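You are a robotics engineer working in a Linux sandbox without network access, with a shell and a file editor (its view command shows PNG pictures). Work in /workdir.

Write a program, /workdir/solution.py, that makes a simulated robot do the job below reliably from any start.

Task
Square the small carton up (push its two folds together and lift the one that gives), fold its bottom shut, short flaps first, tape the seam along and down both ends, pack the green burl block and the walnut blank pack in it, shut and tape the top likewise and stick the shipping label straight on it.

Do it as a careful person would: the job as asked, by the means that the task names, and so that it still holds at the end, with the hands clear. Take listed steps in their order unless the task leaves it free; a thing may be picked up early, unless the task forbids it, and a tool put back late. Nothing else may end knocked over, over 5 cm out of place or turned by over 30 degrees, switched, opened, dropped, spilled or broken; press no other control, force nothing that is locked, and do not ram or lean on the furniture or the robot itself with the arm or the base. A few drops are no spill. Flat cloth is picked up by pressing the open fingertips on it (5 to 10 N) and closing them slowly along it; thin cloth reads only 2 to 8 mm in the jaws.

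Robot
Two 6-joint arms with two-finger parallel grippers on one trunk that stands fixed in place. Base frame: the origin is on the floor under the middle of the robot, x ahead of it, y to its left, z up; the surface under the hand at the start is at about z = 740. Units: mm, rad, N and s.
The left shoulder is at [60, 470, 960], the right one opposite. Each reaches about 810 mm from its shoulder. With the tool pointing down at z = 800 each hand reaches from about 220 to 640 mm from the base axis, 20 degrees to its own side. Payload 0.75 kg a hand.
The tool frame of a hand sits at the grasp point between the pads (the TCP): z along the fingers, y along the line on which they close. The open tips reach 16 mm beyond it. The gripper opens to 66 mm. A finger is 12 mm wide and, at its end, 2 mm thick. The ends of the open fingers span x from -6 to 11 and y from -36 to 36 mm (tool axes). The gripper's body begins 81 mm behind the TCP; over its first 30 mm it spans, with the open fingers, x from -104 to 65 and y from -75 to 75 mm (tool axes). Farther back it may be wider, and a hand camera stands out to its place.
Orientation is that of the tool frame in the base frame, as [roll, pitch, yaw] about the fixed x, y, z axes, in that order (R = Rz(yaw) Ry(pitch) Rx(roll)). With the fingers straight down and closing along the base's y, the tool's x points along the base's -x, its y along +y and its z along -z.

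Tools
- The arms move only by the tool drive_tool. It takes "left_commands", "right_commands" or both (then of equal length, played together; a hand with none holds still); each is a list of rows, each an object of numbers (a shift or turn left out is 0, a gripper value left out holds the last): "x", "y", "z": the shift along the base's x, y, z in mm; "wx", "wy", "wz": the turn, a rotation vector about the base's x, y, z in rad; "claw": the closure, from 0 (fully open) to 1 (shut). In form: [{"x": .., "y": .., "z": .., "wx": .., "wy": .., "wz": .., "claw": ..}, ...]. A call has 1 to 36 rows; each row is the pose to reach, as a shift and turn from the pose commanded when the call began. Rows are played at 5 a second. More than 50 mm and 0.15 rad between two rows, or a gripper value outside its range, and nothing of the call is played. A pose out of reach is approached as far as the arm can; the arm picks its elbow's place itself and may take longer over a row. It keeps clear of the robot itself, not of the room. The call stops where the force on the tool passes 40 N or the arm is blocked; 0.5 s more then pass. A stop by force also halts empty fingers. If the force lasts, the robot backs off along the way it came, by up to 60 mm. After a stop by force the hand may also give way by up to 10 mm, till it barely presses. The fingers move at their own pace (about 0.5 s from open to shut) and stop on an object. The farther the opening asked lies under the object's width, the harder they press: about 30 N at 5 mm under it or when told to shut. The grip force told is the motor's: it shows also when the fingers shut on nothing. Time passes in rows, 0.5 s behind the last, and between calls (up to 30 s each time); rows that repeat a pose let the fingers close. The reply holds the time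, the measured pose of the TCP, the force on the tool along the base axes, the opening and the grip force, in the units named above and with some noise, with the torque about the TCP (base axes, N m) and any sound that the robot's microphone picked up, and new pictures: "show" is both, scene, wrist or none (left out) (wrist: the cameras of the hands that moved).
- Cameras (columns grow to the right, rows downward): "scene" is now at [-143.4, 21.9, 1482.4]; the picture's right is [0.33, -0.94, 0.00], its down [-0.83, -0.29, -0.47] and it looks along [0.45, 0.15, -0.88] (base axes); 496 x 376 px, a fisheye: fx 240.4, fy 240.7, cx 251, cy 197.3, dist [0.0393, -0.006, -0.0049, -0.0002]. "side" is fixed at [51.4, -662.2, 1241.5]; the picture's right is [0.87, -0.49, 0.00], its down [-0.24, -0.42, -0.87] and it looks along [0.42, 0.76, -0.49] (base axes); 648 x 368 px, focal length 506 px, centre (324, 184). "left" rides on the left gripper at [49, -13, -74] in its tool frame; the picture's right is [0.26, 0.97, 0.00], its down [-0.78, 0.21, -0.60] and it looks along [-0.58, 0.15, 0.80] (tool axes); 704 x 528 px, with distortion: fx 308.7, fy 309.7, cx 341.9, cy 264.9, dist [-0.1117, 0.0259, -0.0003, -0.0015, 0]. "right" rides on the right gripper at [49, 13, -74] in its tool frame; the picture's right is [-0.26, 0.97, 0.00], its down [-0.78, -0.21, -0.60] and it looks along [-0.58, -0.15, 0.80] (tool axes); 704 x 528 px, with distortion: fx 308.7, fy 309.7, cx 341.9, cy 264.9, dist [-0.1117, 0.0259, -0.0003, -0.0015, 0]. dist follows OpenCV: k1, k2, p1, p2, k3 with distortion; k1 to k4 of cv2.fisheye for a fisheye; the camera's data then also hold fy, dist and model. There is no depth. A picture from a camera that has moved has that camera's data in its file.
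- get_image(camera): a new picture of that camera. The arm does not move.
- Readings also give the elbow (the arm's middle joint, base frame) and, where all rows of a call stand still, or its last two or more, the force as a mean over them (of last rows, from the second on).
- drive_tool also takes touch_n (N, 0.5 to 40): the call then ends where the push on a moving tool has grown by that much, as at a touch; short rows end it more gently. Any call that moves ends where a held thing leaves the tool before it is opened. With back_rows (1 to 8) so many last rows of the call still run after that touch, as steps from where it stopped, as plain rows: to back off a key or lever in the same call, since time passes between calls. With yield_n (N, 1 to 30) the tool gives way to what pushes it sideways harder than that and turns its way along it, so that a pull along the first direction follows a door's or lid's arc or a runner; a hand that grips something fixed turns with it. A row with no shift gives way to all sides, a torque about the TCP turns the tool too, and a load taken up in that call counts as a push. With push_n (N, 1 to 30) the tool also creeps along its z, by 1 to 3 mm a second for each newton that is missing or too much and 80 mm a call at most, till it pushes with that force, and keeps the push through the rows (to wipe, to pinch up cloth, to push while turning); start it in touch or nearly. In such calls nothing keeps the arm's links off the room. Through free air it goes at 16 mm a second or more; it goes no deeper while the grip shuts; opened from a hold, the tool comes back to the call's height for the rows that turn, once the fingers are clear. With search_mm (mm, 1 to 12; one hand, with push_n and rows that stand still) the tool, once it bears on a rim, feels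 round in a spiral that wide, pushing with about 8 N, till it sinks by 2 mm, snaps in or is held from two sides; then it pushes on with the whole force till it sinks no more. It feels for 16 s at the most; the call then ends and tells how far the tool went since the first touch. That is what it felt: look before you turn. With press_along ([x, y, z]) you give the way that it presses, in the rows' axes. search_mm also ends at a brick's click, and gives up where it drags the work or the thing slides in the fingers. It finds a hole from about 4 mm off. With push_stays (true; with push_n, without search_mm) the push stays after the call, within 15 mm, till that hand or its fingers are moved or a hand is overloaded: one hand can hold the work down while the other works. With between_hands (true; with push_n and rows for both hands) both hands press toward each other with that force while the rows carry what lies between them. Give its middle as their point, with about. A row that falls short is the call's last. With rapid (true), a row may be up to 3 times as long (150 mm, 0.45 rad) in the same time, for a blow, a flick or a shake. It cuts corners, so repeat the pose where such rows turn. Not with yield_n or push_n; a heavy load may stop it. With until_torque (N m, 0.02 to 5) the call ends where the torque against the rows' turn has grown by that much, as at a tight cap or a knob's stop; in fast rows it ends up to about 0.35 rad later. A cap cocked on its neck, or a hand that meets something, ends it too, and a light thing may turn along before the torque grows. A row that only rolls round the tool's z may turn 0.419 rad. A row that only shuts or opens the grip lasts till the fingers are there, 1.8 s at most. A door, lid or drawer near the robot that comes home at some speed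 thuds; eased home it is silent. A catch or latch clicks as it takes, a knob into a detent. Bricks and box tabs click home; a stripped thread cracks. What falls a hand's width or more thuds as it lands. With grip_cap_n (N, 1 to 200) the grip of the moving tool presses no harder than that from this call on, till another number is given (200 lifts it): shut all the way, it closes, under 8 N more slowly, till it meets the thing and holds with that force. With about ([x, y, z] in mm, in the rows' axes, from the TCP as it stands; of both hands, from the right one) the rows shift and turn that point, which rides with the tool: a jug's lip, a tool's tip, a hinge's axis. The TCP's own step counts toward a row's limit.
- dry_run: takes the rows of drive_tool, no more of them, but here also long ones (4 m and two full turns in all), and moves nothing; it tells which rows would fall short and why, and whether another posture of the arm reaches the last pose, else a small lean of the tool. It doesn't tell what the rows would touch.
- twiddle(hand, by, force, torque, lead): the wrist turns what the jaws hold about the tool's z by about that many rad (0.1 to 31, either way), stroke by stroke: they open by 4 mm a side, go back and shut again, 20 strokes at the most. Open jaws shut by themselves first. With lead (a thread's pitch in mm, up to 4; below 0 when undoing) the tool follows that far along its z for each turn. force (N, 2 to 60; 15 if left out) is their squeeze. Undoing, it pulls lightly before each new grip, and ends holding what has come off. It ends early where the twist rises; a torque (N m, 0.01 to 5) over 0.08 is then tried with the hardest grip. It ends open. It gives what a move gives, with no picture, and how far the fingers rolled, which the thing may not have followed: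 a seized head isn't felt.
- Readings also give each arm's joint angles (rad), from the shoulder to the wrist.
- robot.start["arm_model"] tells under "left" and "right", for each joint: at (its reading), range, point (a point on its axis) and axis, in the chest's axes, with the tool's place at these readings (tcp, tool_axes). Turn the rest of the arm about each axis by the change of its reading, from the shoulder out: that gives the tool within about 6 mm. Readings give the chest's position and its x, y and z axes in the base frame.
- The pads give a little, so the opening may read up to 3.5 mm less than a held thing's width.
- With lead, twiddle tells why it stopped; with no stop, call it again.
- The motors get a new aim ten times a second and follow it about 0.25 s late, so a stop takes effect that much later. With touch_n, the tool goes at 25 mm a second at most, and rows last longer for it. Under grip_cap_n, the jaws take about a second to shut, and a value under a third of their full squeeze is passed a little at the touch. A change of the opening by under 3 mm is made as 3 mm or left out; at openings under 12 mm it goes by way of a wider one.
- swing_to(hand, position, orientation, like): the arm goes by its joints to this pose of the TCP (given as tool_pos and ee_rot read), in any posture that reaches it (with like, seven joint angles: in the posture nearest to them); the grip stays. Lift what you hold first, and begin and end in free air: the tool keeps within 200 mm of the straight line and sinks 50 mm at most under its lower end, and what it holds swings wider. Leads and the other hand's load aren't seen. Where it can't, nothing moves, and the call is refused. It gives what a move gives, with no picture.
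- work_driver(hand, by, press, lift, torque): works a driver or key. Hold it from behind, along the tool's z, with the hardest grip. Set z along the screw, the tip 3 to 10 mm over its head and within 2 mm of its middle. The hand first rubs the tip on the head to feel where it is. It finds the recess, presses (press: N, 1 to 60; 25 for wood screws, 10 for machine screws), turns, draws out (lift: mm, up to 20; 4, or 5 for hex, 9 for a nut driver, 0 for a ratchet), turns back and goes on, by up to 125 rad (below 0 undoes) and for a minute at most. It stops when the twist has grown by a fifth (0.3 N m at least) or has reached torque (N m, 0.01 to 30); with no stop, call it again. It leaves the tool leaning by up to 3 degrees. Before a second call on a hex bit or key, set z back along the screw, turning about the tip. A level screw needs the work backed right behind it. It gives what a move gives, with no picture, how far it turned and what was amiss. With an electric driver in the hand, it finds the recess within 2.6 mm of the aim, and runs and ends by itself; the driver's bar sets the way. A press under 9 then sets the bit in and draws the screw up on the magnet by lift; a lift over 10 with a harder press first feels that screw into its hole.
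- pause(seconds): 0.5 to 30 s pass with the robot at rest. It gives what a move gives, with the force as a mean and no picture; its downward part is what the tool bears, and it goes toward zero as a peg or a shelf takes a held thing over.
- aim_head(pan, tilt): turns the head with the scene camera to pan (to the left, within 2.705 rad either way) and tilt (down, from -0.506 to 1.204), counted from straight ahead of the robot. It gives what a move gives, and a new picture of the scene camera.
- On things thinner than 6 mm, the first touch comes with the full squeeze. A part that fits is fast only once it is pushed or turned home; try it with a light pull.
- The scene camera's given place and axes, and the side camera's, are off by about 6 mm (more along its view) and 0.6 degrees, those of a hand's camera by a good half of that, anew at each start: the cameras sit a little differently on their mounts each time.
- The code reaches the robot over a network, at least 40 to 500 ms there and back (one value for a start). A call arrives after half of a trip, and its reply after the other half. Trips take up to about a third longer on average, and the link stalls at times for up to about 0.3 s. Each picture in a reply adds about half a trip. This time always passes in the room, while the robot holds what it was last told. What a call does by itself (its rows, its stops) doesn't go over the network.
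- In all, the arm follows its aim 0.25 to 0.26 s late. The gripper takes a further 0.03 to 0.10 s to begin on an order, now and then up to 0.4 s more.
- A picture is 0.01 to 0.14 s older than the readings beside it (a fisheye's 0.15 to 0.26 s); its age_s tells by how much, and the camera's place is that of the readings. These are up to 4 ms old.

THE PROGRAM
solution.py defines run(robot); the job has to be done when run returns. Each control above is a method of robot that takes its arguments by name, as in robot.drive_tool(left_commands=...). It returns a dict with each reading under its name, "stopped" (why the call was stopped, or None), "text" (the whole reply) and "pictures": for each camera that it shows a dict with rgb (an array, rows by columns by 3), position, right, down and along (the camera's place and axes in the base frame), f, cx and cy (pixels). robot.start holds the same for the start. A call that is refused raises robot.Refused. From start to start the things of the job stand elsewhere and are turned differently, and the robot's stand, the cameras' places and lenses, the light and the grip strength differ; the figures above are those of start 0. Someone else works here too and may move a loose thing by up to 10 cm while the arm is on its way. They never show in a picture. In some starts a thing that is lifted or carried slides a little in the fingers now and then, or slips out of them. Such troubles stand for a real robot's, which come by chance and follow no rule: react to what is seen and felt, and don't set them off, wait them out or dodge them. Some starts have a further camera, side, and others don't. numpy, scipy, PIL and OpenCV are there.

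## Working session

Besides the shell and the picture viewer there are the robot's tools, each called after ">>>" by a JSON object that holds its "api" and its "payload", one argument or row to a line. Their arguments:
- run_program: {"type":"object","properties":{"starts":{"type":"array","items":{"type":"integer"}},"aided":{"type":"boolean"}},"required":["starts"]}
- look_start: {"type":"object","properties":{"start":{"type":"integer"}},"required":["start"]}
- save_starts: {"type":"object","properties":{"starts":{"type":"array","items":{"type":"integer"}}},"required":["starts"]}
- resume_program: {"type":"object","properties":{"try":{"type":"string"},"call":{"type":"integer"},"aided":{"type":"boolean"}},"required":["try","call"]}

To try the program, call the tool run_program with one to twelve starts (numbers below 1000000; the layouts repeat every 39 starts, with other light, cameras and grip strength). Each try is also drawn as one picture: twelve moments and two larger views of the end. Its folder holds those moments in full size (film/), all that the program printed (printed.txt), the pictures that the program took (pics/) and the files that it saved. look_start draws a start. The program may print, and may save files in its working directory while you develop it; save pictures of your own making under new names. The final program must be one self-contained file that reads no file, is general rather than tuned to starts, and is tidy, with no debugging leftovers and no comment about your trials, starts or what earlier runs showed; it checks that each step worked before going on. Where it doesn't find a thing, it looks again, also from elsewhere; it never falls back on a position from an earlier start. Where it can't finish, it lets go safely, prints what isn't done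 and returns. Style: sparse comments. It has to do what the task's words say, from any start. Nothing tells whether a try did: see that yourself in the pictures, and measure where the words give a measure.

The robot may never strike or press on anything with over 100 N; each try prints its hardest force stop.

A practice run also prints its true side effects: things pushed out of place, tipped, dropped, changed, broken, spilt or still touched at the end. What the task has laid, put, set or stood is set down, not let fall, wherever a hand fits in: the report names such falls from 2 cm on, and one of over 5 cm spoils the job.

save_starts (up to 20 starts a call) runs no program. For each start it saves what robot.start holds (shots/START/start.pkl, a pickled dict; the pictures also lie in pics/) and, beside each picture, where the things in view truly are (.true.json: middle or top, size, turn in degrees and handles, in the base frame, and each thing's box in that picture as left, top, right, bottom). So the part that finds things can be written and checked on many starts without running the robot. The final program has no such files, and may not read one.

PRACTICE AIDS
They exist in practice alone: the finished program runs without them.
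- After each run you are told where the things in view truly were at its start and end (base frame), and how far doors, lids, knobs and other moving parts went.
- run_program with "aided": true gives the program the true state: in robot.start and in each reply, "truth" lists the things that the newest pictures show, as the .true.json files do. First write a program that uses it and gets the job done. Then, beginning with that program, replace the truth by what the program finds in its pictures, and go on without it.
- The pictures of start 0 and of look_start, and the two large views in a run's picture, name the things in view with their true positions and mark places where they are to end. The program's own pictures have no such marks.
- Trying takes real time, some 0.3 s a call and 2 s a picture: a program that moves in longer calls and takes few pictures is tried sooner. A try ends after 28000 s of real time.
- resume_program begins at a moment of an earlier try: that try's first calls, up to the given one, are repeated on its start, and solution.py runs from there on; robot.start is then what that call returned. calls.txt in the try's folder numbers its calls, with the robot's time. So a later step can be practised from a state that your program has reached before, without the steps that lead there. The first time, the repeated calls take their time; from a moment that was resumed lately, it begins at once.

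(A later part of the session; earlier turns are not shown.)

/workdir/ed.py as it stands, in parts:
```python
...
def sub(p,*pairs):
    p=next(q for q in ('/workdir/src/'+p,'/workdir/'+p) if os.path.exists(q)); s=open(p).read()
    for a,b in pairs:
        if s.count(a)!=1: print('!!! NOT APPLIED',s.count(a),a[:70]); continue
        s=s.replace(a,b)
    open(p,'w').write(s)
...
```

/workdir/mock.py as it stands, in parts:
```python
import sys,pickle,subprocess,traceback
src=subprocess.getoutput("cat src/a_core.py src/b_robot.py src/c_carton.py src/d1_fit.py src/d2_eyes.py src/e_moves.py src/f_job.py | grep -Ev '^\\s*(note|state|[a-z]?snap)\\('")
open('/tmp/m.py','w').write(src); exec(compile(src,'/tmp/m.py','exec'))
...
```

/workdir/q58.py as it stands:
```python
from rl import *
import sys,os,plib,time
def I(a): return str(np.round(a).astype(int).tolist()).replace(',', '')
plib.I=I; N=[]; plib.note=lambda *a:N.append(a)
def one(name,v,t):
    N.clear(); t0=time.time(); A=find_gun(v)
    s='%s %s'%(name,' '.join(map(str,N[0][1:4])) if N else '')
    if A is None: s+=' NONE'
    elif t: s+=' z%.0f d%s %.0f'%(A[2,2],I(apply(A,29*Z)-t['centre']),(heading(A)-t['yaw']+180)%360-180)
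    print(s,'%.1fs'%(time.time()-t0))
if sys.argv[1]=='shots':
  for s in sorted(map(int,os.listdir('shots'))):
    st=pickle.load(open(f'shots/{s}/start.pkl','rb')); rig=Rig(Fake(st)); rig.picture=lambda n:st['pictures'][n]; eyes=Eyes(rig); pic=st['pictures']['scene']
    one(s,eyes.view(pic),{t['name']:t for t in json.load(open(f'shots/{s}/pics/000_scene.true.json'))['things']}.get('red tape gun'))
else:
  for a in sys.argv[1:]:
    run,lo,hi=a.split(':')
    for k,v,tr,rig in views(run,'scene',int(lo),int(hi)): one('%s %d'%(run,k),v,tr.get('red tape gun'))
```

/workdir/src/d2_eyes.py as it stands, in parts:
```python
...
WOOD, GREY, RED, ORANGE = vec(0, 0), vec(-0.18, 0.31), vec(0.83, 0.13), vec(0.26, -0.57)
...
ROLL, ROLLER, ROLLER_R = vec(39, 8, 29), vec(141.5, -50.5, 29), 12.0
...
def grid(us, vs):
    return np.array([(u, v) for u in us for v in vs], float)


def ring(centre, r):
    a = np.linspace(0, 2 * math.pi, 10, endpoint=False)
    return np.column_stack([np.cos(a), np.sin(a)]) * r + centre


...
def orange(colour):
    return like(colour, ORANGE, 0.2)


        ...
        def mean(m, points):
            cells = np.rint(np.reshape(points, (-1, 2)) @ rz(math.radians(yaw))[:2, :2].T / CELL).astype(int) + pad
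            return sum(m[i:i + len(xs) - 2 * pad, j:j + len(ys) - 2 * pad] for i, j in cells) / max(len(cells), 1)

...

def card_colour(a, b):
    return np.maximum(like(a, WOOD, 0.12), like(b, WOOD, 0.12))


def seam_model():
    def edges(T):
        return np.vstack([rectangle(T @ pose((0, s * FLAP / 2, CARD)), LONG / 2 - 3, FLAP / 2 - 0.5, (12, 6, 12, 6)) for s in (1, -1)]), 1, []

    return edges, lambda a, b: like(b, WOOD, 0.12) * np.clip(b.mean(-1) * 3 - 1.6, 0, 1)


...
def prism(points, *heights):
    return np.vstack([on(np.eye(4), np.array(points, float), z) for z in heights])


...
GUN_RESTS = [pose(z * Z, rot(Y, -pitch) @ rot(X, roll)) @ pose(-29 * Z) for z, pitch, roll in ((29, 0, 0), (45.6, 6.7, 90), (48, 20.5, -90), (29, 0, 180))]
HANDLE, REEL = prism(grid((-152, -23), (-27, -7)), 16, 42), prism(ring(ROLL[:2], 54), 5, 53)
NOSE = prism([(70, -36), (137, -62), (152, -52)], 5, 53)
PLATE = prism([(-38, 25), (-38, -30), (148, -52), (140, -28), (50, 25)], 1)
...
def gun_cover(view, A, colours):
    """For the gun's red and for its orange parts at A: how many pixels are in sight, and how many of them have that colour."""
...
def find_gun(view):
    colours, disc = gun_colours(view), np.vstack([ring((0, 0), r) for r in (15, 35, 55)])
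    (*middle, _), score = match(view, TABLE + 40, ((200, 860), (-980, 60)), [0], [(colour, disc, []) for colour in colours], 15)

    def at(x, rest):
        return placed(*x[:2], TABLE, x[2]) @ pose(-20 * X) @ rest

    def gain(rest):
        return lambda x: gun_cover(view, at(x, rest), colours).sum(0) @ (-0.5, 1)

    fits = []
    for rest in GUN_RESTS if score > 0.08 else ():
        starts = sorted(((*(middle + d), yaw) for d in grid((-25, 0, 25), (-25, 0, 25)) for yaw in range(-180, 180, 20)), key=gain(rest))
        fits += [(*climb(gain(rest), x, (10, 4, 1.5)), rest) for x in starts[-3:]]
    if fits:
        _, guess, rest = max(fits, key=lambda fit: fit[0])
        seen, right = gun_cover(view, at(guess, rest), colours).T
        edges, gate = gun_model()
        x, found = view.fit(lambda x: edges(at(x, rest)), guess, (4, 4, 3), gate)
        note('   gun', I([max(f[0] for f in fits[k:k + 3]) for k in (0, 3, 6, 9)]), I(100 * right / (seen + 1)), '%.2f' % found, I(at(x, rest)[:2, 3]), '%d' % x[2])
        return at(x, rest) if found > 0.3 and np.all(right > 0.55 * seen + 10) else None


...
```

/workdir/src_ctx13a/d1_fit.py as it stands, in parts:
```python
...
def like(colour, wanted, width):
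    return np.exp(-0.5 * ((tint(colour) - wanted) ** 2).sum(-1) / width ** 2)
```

```bash
cd /workdir && sed -n 325,342p src/f_job.py && python3 - <<'EOF'
from ed import *
sub('d2_eyes.py',
("HANDLE, REEL = prism(grid((-152, -23), (-27, -7)), 16, 42), prism(ring(ROLL[:2], 54), 5, 53)","HANDLE, REEL = prism(grid((-150, -25), (-25, -9)), 18, 41), prism(ring(ROLL[:2], 53), 7, 52)"),
("NOSE = prism([(70, -36), (137, -62), (152, -52)], 5, 53)","NOSE = prism([(70, -36), (137, -61), (150, -53)], 8, 50)"),
("""        seen, right = gun_cover(view, at(guess, rest), colours).T
""","""        seen, right = gun_cover(view, at(guess, rest), colours).sum(0)
"""),
("np.all(right > 0.55 * seen + 10)","right > 0.52 * seen + 20"),
("""    return np.maximum(like(a, WOOD, 0.12), like(b, WOOD, 0.12))
""","""    return np.maximum(like(a, WOOD, 0.12), like(b, WOOD, 0.12)) * untaped(a, b)
"""),
("def card_colour(a, b):","""def untaped(a, b):
    return np.maximum(orange(a), orange(b)) < 0.4


def card_colour(a, b):"""),
("like(b, WOOD, 0.12) * np.clip(b.mean(-1) * 3 - 1.6, 0, 1)","like(b, WOOD, 0.12) * np.clip(b.mean(-1) * 3 - 1.6, 0, 1) * untaped(a, b)"),
)
EOF
python3 q58.py 088_start32:156:168 088_start27:166:167 088_start27:9:9; python3 q58.py shots | cut -c1-70; cat sees.py q43.py | head -50
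```

```text
    def shut_top(self):
        self.shut(self.top_spot())

    def shut(self, spot):
        """Ends with the left hand holding both long flaps down."""
        rig, box = self.rig, self.box
        self.spot = spot
        if self.tries:
            box = self.see(*(Carton.at(box.stance, box.base, (a, b, a, b)) for a, b in ((-25, 0), (0, 85), (50, 85), (90, 90))), flaps=18)
        if box.flaps[::2].max() < 30:
            if not near(box.rim, spot, 18, 6) or comfort(short_paths(box.rim)) < 0:
                self.lead(take_flap(rig, [box.rim, spot], box.flaps[0]), spot)
                release_flap(rig)
                box = self.see(self.box, spread=(8, 8, 4))
            fold_short_flaps(rig, box.rim, 12 + 4 * self.tries)
            approach(rig, long_paths(box.rim, flare(box)), 30)
            box = self.see(Carton.at(box.stance, box.base, (box.flaps[0], 88, box.flaps[2], 88)), spread=(8, 8, 4))
            if box.flaps[1::2].min() < 76:
088_start32 158 [-86 8 46 -35] 64 0.38 z0 d[3 -2 -1] 1 0.5s
088_start32 160 [-106 -31 57 -32] 70 0.44 z0 d[-3 -9 -1] -5 0.4s
088_start32 161 [-139 4 45 -24] 64 0.44 z0 d[-10 -27 -1] -18 0.5s
088_start32 162 [-148 -45 31 -32] 61 0.39 z0 d[-9 -21 -1] -12 0.5s
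088_start27 166 [163 4 30 88] 82 0.71 z1 d[9 -5 0] 1 0.5s
088_start27 167 [160 0 32 66] 82 0.68 z1 d[9 -5 0] 1 0.4s
088_start27 9 [284 56 16 56] 87 0.81 0.4s
0 [295 57 2 54] 87 0.80 0.5s
1 [266 42 8 64] 83 0.81 0.5s
2 [294 50 19 53] 88 0.76 0.5s
3 [276 39 16 56] 82 0.77 0.4s
4 [276 41 8 56] 86 0.79 0.5s
5 [292 58 84 86] 86 0.83 0.4s
6 [252 14 -18 53] 79 0.80 0.4s
7 [228 17 -10 59] 77 0.72 0.4s
8 [274 42 8 53] 85 0.80 0.5s
9 [190 34 48 71] 83 0.80 0.5s
10 [290 42 16 64] 87 0.81 0.5s
11 [237 35 17 36] 85 0.81 0.5s
12 [280 41 4 57] 84 0.81 0.5s
13 [262 32 42 74] 82 0.78 0.5s
14 [308 56 72 58] 87 0.84 0.4s
15 [306 43 24 94] 85 0.82 0.4s
16 [340 62 16 90] 91 0.82 0.4s
17 [258 44 14 72] 86 0.79 0.4s
18 [295 54 111 93] 87 0.83 0.4s
19 [267 46 3 51] 87 0.80 0.4s
20 [318 45 2 80] 83 0.84 0.5s
21 [209 60 60 72] 85 0.78 0.5s
22 [257 35 6 54] 84 0.80 0.5s
23 [236 39 62 82] 87 0.78 0.4s
24 [280 52 20 64] 91 0.82 0.5s
25 [258 42 22 80] 84 0.79 0.4s
26 [197 28 -11 22] 75 0.79 0.5s
27 [309 49 0 64] 86 0.81 0.4s
28 [238 35 0 46] 81 0.79 0.4s
29 [288 48 21 68] 84 0.82 0.4s
30 [164 24 10 9] 76 0.77 0.4s
31 [298 51 8 80] 85 0.79 0.4s
32 [322 56 0 69] 86 0.86 0.4s
33 [322 62 40 112] 88 0.81 0.5s
34 [286 32 -7 41] 85 0.80 0.5s
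35 [245 24 0 52] 81 0.77 0.5s
36 [284 48 0 48] 87 0.80 0.4s
37 [241 40 62 79] 83 0.79 0.5s
38 [283 58 20 66] 84 0.83 0.5s
import re,sys,glob,numpy as np,collections
G=collections.defaultdict(list)
for pat in sys.argv[1:]:
  for f in sorted(glob.glob(f'runs/{pat}*/out.txt')):
    step=0
    for l in open(f):
        if l.startswith('== '): step=l.split()[1]
        m=re.match(r'\[(\d+) t\d+\] see (\w+) \[(.*?)\] ([\d.]+) true (\w+) \[(.*?)\]',l)
        if m and m[4]!='1.00':
            a,b=(np.array(m[i].split(),float) for i in (3,6))
            ok=m[2]==m[5] and np.hypot(*(a-b)[:2])<9 and abs(a[2]-b[2])<4 if len(a)==len(b) else False
            G[(m[2],'shut' if a[5]>70 and a[7]>70 else 'open',int(step),ok)].append(m[4][2:]+('' if ok else '@%s/%s'%(f.split('start')[1].split('/')[0],m[1])))
for k in sorted(G): print(k,len(G[k]),' '.join(sorted(G[k])[:12]))
from rl import *
ims=[]
for run,ns in (('083_start20',(58,)),('083_start27',(54,59,66))):
    for n,v,t,rig in views(run,'scene',min(ns),max(ns)):
        if n in ns:
            C=find_flat(v); c=t['small carton']
            print(run,n,None if C is None else (C[:2,3].round(),round(heading(C))),c['centre'],c['yaw']+90)
            T=placed(*c['centre'][:2],TABLE,c['yaw']+90)
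            ims.append(tag(draw(v,flat_model()[0](T)[0],apply(T,(0,-60,0)),75,3.3),n))
sheet(ims,2)
```

```bash
cd /workdir && wc -l src/*.py && cat src/a_core.py src/b_robot.py
```

```text
   219 src/a_core.py
   276 src/b_robot.py
    63 src/c_carton.py
   149 src/d1_fit.py
   370 src/d2_eyes.py
   119 src/dev.py
   643 src/e_moves.py
   515 src/f_job.py
  2354 total
import math
import re
from contextlib import suppress
from itertools import product

import cv2
import numpy as np
from scipy import ndimage
from scipy.optimize import least_squares
from scipy.spatial.transform import Rotation

X, Y, Z = np.eye(3)
DOWN = np.diag([-1.0, 1.0, -1.0])


class Failed(Exception):
    pass


def vec(*a):
    return np.array(a, float)


def unit(v):
    return np.asarray(v, float) / np.linalg.norm(v)


def rot(axis, deg):
    return Rotation.from_rotvec(unit(axis) * math.radians(deg)).as_matrix()


def rotvec(R):
    return Rotation.from_matrix(R).as_rotvec()


def from_rotvec(w):
    return Rotation.from_rotvec(w).as_matrix()


def pose(p=(0, 0, 0), R=np.eye(3)):
    T = np.eye(4)
    T[:3, :3], T[:3, 3] = R, p
    return T


def inv(T):
    return pose(-T[:3, :3].T @ T[:3, 3], T[:3, :3].T)


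def apply(T, p):
    return np.asarray(p, float) @ T[:3, :3].T + T[:3, 3]


def shifted(T, d):
    return pose(T[:3, 3] + d, T[:3, :3])


def blend(A, B, s):
    w = rotvec(B[:3, :3] @ A[:3, :3].T)
    return pose(A[:3, 3] + s * (B[:3, 3] - A[:3, 3]), from_rotvec(s * w) @ A[:3, :3])


def gap(A, B):
    return np.linalg.norm(B[:3, 3] - A[:3, 3]), np.linalg.norm(rotvec(B[:3, :3] @ A[:3, :3].T))


def aim(z, x):
    """Tool axes with the fingers along z and the camera's side as near to x as can be."""
    z = unit(z)
    y = unit(np.cross(z, x))
    return np.column_stack([np.cross(y, z), y, z])


def ry(a):
    c, s = math.cos(a), math.sin(a)
    return np.array([[c, 0, s], [0, 1, 0], [-s, 0, c]])


def rz(a):
    c, s = math.cos(a), math.sin(a)
    return np.array([[c, -s, 0], [s, c, 0], [0, 0, 1]])


def placed(x, y, z, yaw):
    return pose((x, y, z), rz(math.radians(yaw)))


def heading(T):
    return math.degrees(math.atan2(T[1, 0], T[0, 0]))


def outside(points, T, half):
    """How far points lie outside a box; below zero inside it."""
    e = np.abs(apply(inv(T), points)) - half
    return np.linalg.norm(np.maximum(e, 0), axis=-1) + np.minimum(e.max(-1), 0)


UPPER, CRANK, FORE, HAND = 305.9, 0.196, 300.0, 199.8
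Q_LOW = vec(-3.05, -1.81, 0.035, -3.05, -1.83, -3.05)
Q_HIGH = vec(3.05, 1.22, 3.10, 3.05, 2.19, 3.05)
SIGN = {"left": -1, "right": 1}
# How far each arm's six joints and its shoulder are from where the robot believes them; calibration fills this in.
AS_READ = np.zeros(9)
errors = dict.fromkeys(SIGN, AS_READ)


def shoulder(side):
    return vec(60, -470 * SIGN[side], 960)


def forward(side, q, joints=False, error=None):
    s, error = SIGN[side], errors[side] if error is None else error
    q = q + error[:6]
    R = rz(s * q[0])
    elbow = shoulder(side) + error[6:] + R @ ry(q[1] + CRANK) @ Z * UPPER
    R = R @ ry(q[1] + q[2])
    wrist = elbow + R[:, 2] * FORE
    R = R @ rz(s * q[3]) @ ry(q[4]) @ rz(s * q[5])
    T = pose(wrist + R[:, 2] * HAND, R)
    return (T, elbow, wrist) if joints else T


def inverse(side, T, error=None):
    """The joint sets, elbow up, that put the tool at T, whatever the joints' ranges."""
    s, error = SIGN[side], errors[side] if error is None else error
    w = T[:3, 3] - T[:3, 2] * HAND - shoulder(side) - error[6:]
    c = (w @ w - UPPER ** 2 - FORE ** 2) / (2 * UPPER * FORE)
    if abs(c) >= 1:
        return []
    bend = math.acos(c)
    waist = math.atan2(w[1], w[0])
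    q1 = math.atan2(math.hypot(w[0], w[1]), w[2]) - math.atan2(FORE * math.sin(bend), UPPER + FORE * c) - CRANK
    q2 = bend + CRANK
    M = (rz(waist) @ ry(q1 + q2)).T @ T[:3, :3]
    out = []
    for k in (1, -1):
        q3 = math.atan2(k * M[1, 2], k * M[0, 2])
        q5 = math.atan2(k * M[2, 1], -k * M[2, 0])
        out.append(vec(s * waist, q1, q2, s * q3, k * math.acos(np.clip(M[2, 2], -1, 1)), s * q5) - error[:6])
    return out


def nearest(side, T, q, error=None):
    """The joints that follow on from q when the tool goes to T."""
    sets = inverse(side, T, error)
    for p in sets:
        p[[3, 5]] = q[[3, 5]] + (p[[3, 5]] - q[[3, 5]] + math.pi) % (2 * math.pi) - math.pi
    return min(sets, key=lambda p: np.abs(p - q).sum()) if sets else None


def margin(q):
    return min((q - Q_LOW).min(), (Q_HIGH - q).min(), q[2] - CRANK - 0.15, q[4] - 0.1)


def finely(poses):
    fine = poses[:1]
    for A, B in zip(poses, poses[1:]):
        n = math.ceil(max(gap(A, B)[0] / 40, gap(A, B)[1] / 0.15, 1))
        fine += [blend(A, B, (k + 1) / n) for k in range(n)]
    return fine


def follow(side, poses, q):
    """The joints along a path that begins at q, or None where it leaves the arm's reach."""
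    way = []
    for T in finely(poses):
        q = nearest(side, T, q)
        if q is None:
            return None
        way.append(q)
    return np.array(way)


def ease(side, poses):
    """How far a path stays from the joints' ends and from a straight wrist, and the joints to begin it with."""
    sets = inverse(side, poses[0])
    way = follow(side, poses, sets[0]) if sets else None
    if way is None:
        return -9.0, None
    return min(0.3, *map(margin, way), 0.8 - np.abs(np.diff(way, axis=0)).max(initial=0)), way[0]


def posture(side, *poses):
    score, q = ease(side, list(poses))
    if score < -0.08:
        raise Failed(f"the {side} hand can't reach {poses[-1][:3, 3].round()}")
    return q


class Camera:
    def __init__(self, picture):
        self.rgb = picture["rgb"]
        self.T = pose(picture["position"], np.column_stack([picture[k] for k in ("right", "down", "along")]))
        u, _, vt = np.linalg.svd(self.T[:3, :3])
        self.T[:3, :3] = u @ vt
        self.K = np.array([[picture["f"], 0, picture["cx"]], [0, picture.get("fy", picture["f"]), picture["cy"]], [0, 0, 1.0]])
        self.fisheye = picture.get("model") == "fisheye"
        self.dist = np.array(picture.get("dist", np.zeros(5)), float)

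    def pixels(self, p):
        """Pixels of points given in the camera's own frame."""
        z = np.maximum(p[..., 2], 1e-3)
        x, y = p[..., 0] / z, p[..., 1] / z
        r2 = x * x + y * y
        d = self.dist
        if self.fisheye:
            r = np.sqrt(r2) + 1e-9
            t = np.arctan(r)
            k = t * (1 + d[0] * t ** 2 + d[1] * t ** 4 + d[2] * t ** 6 + d[3] * t ** 8) / r
            u, v = x * k, y * k
        else:
            m = np.minimum(r2, 3.0)
            k = 1 + d[0] * m + d[1] * m ** 2 + d[4] * m ** 3
            u = x * k + 2 * d[2] * x * y + d[3] * (m + 2 * np.minimum(x * x, 3))
            v = y * k + d[2] * (m + 2 * np.minimum(y * y, 3)) + 2 * d[3] * x * y
        return np.stack([self.K[0, 0] * u + self.K[0, 2], self.K[1, 1] * v + self.K[1, 2]], -1)

    def project(self, p):
        return self.pixels(apply(inv(self.T), p))


STIFFNESS = vec(90, 207, 225, 75, 140, 18)
SAG = vec(0, 10, 10.5, 0, 0, 0) / 1000
PLAY = vec(4.5, 6.5, 7, 5, 3.5, 4) / 1000
NO_FORCE = np.zeros(3)
CLUTTER = 815.0
HULL = np.array([(0, s * y, z, r) for s in (1, -1) for y, z, r in ((33, 8, 9), (40, -35, 16), (60, -96, 20), (20, -96, 25))]
                + [(50, 0, -78, 20), (-82, 0, -115, 28), (-40, 0, -125, 20), (0, 0, -140, 35), (0, 0, -195, 40)], float)


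def row(base, T, claw):
    d = T[:3, 3] - base[:3, 3]
    w = rotvec(T[:3, :3] @ base[:3, :3].T)
    out = dict(zip(("x", "y", "z", "wx", "wy", "wz"), map(float, (*d, *w))))
    if claw is not None:
        out["claw"] = float(claw)
    return out


def along_path(poses, p):
    """The pose on a path that lies nearest to the point p."""
    best = []
    for A, B in zip(poses, poses[1:]):
        d = B[:3, 3] - A[:3, 3]
        best.append(blend(A, B, np.clip((p - A[:3, 3]) @ d / max(d @ d, 1e-9), 0, 1)))
    return min(best, key=lambda T: np.linalg.norm(T[:3, 3] - p))


class Arm:
    """goal is where the tool is meant to be; cmd is what the soft joints are told so that it gets there."""

    def __init__(self, rig, side):
        self.rig, self.side = rig, side
        self.effort, self.trend, self.lost = NO_FORCE, np.zeros(6), True
        self.carry()
        self.cmd, self.goal = self.felt_command(), self.read

    def carry(self, weight=0.0, middle=(0, 0, 0), point=(0, 0, 0), balls=()):
        """What the hand holds: its weight, its middle, the point where efforts act and balls round it (tool frame)."""
        self.weight, self.points = weight, np.array([middle, point], float)
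        self.hull = np.vstack([HULL, *balls])

    def joints_at(self, raw):
        rough = np.delete(np.array(self.rig.last[self.side + "_joint angles"], float), 2)
        q = nearest(self.side, raw, rough, AS_READ)
        return rough if q is None else q

    def balls(self, q):
        T, elbow, wrist = forward(self.side, q, True)
        arm = [wrist + s * (elbow - wrist) for s in (0.2, 0.4, 0.6)]
        return np.vstack([apply(T, self.hull[:, :3]), arm]), np.append(self.hull[:, 3], [35] * 3)

    @property
    def raw(self):
        r = self.rig.last
        return pose(r[self.side + "_tool_pos"], Rotation.from_euler("xyz", r[self.side + "_ee_rot"]).as_matrix())

    @property
    def q(self):
        return self.joints_at(self.raw)

    @property
    def read(self):
        return forward(self.side, self.q)

    @property
    def opening(self):
        return self.rig.last[self.side + "_finger_gap"]

    @property
    def force(self):
        return np.array(self.rig.last[self.side + "_contact_force"], float)

    @property
    def moment(self):
        return np.array(self.rig.last[self.side + "_moment"], float) * 1000

    def away(self, *shifts):
        """Poses at these shifts from the goal, cut short where the arm doesn't reach so far."""
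        def reached(T):
            q = nearest(self.side, T, self.q)
            return q is not None and margin(q) > 0

        cuts = ((1, 1, 1), (0.5, 0.5, 1), (0, 0, 1), (0, 0, 0.6), (0, 0, 0.3))
        return [next(filter(reached, (shifted(self.goal, np.multiply(d, cut)) for cut in cuts)), self.goal) for d in shifts]

    def command(self, q, effort, trend):
        loads, torque = np.array([Z * self.weight, effort]), 0
        if loads.any():
            p = apply(forward(self.side, q), self.points)
            torque = vec(*(np.sum((apply(forward(self.side, q + d), self.points) - p) * loads) * 10 for d in np.eye(6) * 1e-4))
        return forward(self.side, q - SAG + PLAY * trend + torque / STIFFNESS, error=AS_READ)

    def felt_command(self):
        return self.command(self.q, -self.force - Z * self.weight, 0)

    def gave_up(self, cmd):
        """After lagging far behind, the robot drops its command; the motors' force tells whether it has."""
        felt, told = (self.felt_command() - self.raw)[:3, 3], (cmd - self.raw)[:3, 3]
        return math.hypot(*told[:2]) > 18 and felt[:2] @ told[:2] < 0.35 * told[:2] @ told[:2]

    def commands(self, steps):
        q, out = nearest(self.side, self.goal, self.q), []
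        q = self.q if q is None else q
        for T, effort in steps:
            new = nearest(self.side, T, q)
            if new is None or margin(new) < -0.05:
                raise Failed(f"the {self.side} hand can't reach {T[:3, 3].round()}")
            self.trend, q = np.clip(self.trend + (new - q) / 0.004, -1, 1), new
            out.append(self.command(q, effort, self.trend))
        return out


class Rig:
    def __init__(self, robot):
        self.robot, self.last = robot, robot.start
        errors.update(left=AS_READ, right=AS_READ)
        self.left, self.right = Arm(self, "left"), Arm(self, "right")
        self.obstacles, self.sounds = {}, []

    def call(self, name, **args):
        try:
            reply = getattr(self.robot, name)(**args)
        except self.robot.Refused as why:
            raise Failed(f"{name} was refused: {why}")
        if "left_tool_pos" in reply:
            self.last = reply
        self.sounds += [str(v) for k, v in reply.items() if "heard" in k]
        return reply

    def play(self, commands, gaps, **options):
        """Send lists of commanded poses of equal length; returns why it was stopped, or None."""
        arms = list(commands)
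        rows = {a: [] for a in arms}
        for i in range(len(commands[arms[0]])):
            at = {a: rows[a][-1] if rows[a] else a.cmd for a in arms}
            n = max(1, *(math.ceil(max(d / 49, w / 0.147)) for d, w in (gap(at[a], commands[a][i]) for a in arms)))
            for a in arms:
                rows[a] += [blend(at[a], commands[a][i], (k + 1) / n) for k in range(n)]
        total = len(rows[arms[0]])
        size = math.ceil(total / math.ceil(total / 36))
        claws = {a: 1 - g / 66 for a, g in gaps.items() if g is not None}
        lists = {a.side + "_commands": [row(a.cmd, T, claws.get(a)) for T in rows[a][:size]] for a in arms}
        reply = self.call("drive_tool", **lists, **options)
        stop = reply["stopped"] or ""
        for a in arms:
            played = [a.cmd] + rows[a][:size]
            short = any(key.startswith(a.side + " hand") and "reach" in key for key in reply)
            if "row's line" in stop:
                a.cmd, a.lost = along_path(played, a.raw[:3, 3]), True
            elif stop or short or a.gave_up(played[-1]):
                a.cmd, a.lost = a.felt_command(), True
            else:
                a.cmd = played[-1]
        if stop and "row's line" not in stop:
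            for a in {self.left, self.right} - set(arms):
                told, a.cmd, a.lost = a.cmd, a.felt_command(), True
                if a.effort.any() and "left the tool" in stop:
                    self.play({a: [told]}, {})
        if "left the tool" in stop:
            for a in arms:
                if a.weight and a.opening < 12:
                    a.carry()
                    return f"the {a.side} hand lost what it held"
            size, stop = int(re.search(r"\d+", stop)[0]), ""
        if stop or size == total:
            return stop
        return self.play({a: rows[a][size:] for a in arms}, gaps, **options)

    def drive(self, paths, gaps={}, efforts={}, speed=150.0, spin=0.6, hold=0, **options):
        """Take the tools through lists of poses while they exert forces (one for all poses, or one for each).

        Returns whether it ended at a touch that was asked for."""
        arms = list(paths)
        steps = {a: [] for a in arms}
        at = {a: (a.goal, a.effort) for a in arms}
        for i in range(len(paths[arms[0]])):
            to = {a: (paths[a][i], np.broadcast_to(efforts.get(a, NO_FORCE), (len(paths[a]), 3))[i]) for a in arms}
            n = 1
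            for a in arms:
                d, w = gap(at[a][0], to[a][0])
                ramp = np.linalg.norm(to[a][1] - at[a][1]) / 4
                n = max(n, math.ceil(max(d / min(speed / 5, 40), w / min(spin / 5, 0.125), ramp) - 1e-6))
            for a in arms:
                steps[a] += [(blend(at[a][0], to[a][0], s), at[a][1] + s * (to[a][1] - at[a][1])) for s in np.arange(1, n + 1) / n]
            at = to
        commands = {a: a.commands(steps[a] + steps[a][-1:] * hold) for a in arms}
        stop = self.play(commands, gaps, **options)
        for a in arms:
            a.goal, a.effort = (a.read, NO_FORCE) if stop else at[a]
        if stop and "as much as was asked" not in stop:
            raise Failed(stop)
        return bool(stop)

    def go(self, arm, *poses, opening=None, effort=NO_FORCE, **options):
        return self.drive({arm: list(poses) or [arm.goal]}, {arm: opening}, {arm: effort}, **options)

    def trim(self, arm, T, axes=(1, 1, 1), **options):
        """Go to T as closely as the joints' friction allows."""
        error = np.zeros(3)
        for _ in range(4):
            self.go(arm, shifted(T, error), **options)
            miss = (T - arm.read)[:3, 3] * axes
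            if np.abs(miss).max() < 0.7:
                break
            error += 0.8 * miss

    def seat(self, goals, effort, short=6.0, also=NO_FORCE):
        """Go to these poses and press there, wherever the surface turns out to be; returns the shifts from the poses."""
        way = unit(effort)
        depths = {a: -short for a in goals}
        for _ in range(6):
            self.drive({a: [shifted(T, depths[a] * way)] for a, T in goals.items()}, efforts={a: effort + also for a in goals}, speed=50)
            slacks = {a: (apply(a.read, a.points[1]) - apply(a.goal, a.points[1])) @ way for a in goals}
            note('     slack', *('%.1f+%.1f F %s' % (depths[a], slacks[a], I(a.force)) for a in goals))
            if max(map(abs, slacks.values())) < 1.5:
                break
            depths = {a: depths[a] + np.clip(slacks[a], -8, 8) for a in goals}
        return [a.goal[:3, 3] - T[:3, 3] for a, T in goals.items()]

    def room(self, arm, q, others):
        """The distances of an arm from the things on the table, from each obstacle and from other balls."""
        p, r = arm.balls(q)
        out = [p[:, 2] - CLUTTER] + [outside(p, *box) for box in self.obstacles.values()]
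        out += [(np.linalg.norm(p[:, None] - c, axis=2) - s).min(1) for c, s in others]
        return (np.array(out) - r).min(1)

    def route(self, arm, start, end, others):
        """Joints from start to end; the hand rises and draws in at either end as far as it must to pass clear."""
        legs = []
        for q in (start, end):
            T = forward(arm.side, q)
            home = unit((shoulder(arm.side) + 150 * X - T[:3, 3]) * (1, 1, 0))
            steps = ((0, 0), (50, 0), (40, 70), (110, 60), (110, 160), (190, 160))
            ways = [follow(arm.side, [T, shifted(T, up * Z + min(up, back) / 3 * home), shifted(T, up * Z + back * home)], q) for up, back in steps]
            legs.append([w if k else w[:1] for k, w in enumerate(ways) if w is not None and (k == 0 or min(map(margin, w)) > 0)])
        wanted = np.minimum(np.minimum(self.room(arm, start, others), self.room(arm, end, others)) - 3, 25)
        best = (-np.inf, None)
        for _, i, j in sorted((i + j, i, j) for i in range(len(legs[0])) for j in range(len(legs[1]))):
            out, back = legs[0][i], legs[1][j][::-1]
            n = math.ceil(np.abs(back[0] - out[-1]).max() / 0.12) + 1
            way = np.vstack([out, np.linspace(out[-1], back[0], n + 1)[1:-1], back])
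            best = max(best, (min((self.room(arm, q, others) - wanted).min() for q in way), way), key=lambda b: b[0])
            if best[0] >= 0:
                break
        return best[1]

    def travel(self, targets, gaps={}):
        """Go to poses in free air, or to given joint angles."""
        starts = {a: nearest(a.side, a.goal, a.q) for a in (self.left, self.right)}
        ends = {**starts, **{a: T if np.ndim(T) == 1 else posture(a.side, T) for a, T in targets.items()}}
        ways = {a: self.route(a, starts[a], ends[a], [b.balls(q[b]) for q in (starts, ends) for b in q if b is not a]) for a in targets}
        n = max(len(w) for w in ways.values())
        paths = {a: [forward(a.side, w[min(i, len(w) - 1)]) for i in range(1, n)] for a, w in ways.items()}
        self.drive(paths, gaps, speed=200.0)
        for a in targets:
            if a.lost or gap(a.read, a.goal)[0] > 16:
                self.swing(a, a.goal)

    def swing(self, arm, T, like=None):
        q = nearest(arm.side, T, arm.q if like is None else like)
        if q is None:
            raise Failed(f"the {arm.side} hand can't reach {T[:3, 3].round()}")
        arm.trend = np.clip((q - arm.q) / 0.004, -1, 1)
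        cmd = arm.command(q, NO_FORCE, arm.trend)
        reply = self.call("swing_to", hand=arm.side, position=[float(a) for a in cmd[:3, 3]],
                          orientation=[float(a) for a in Rotation.from_matrix(cmd[:3, :3]).as_euler("xyz")],
                          like=[float(a) for a in np.insert(q, 2, 0)])
        arm.effort, arm.lost = NO_FORCE, bool(reply["stopped"])
        arm.cmd, arm.goal = (arm.felt_command(), arm.read) if arm.lost else (cmd, T)
        if arm.lost:
            raise Failed(reply["stopped"])

    def picture(self, name):
        return self.robot.get_image(camera=name)["pictures"][name]
```

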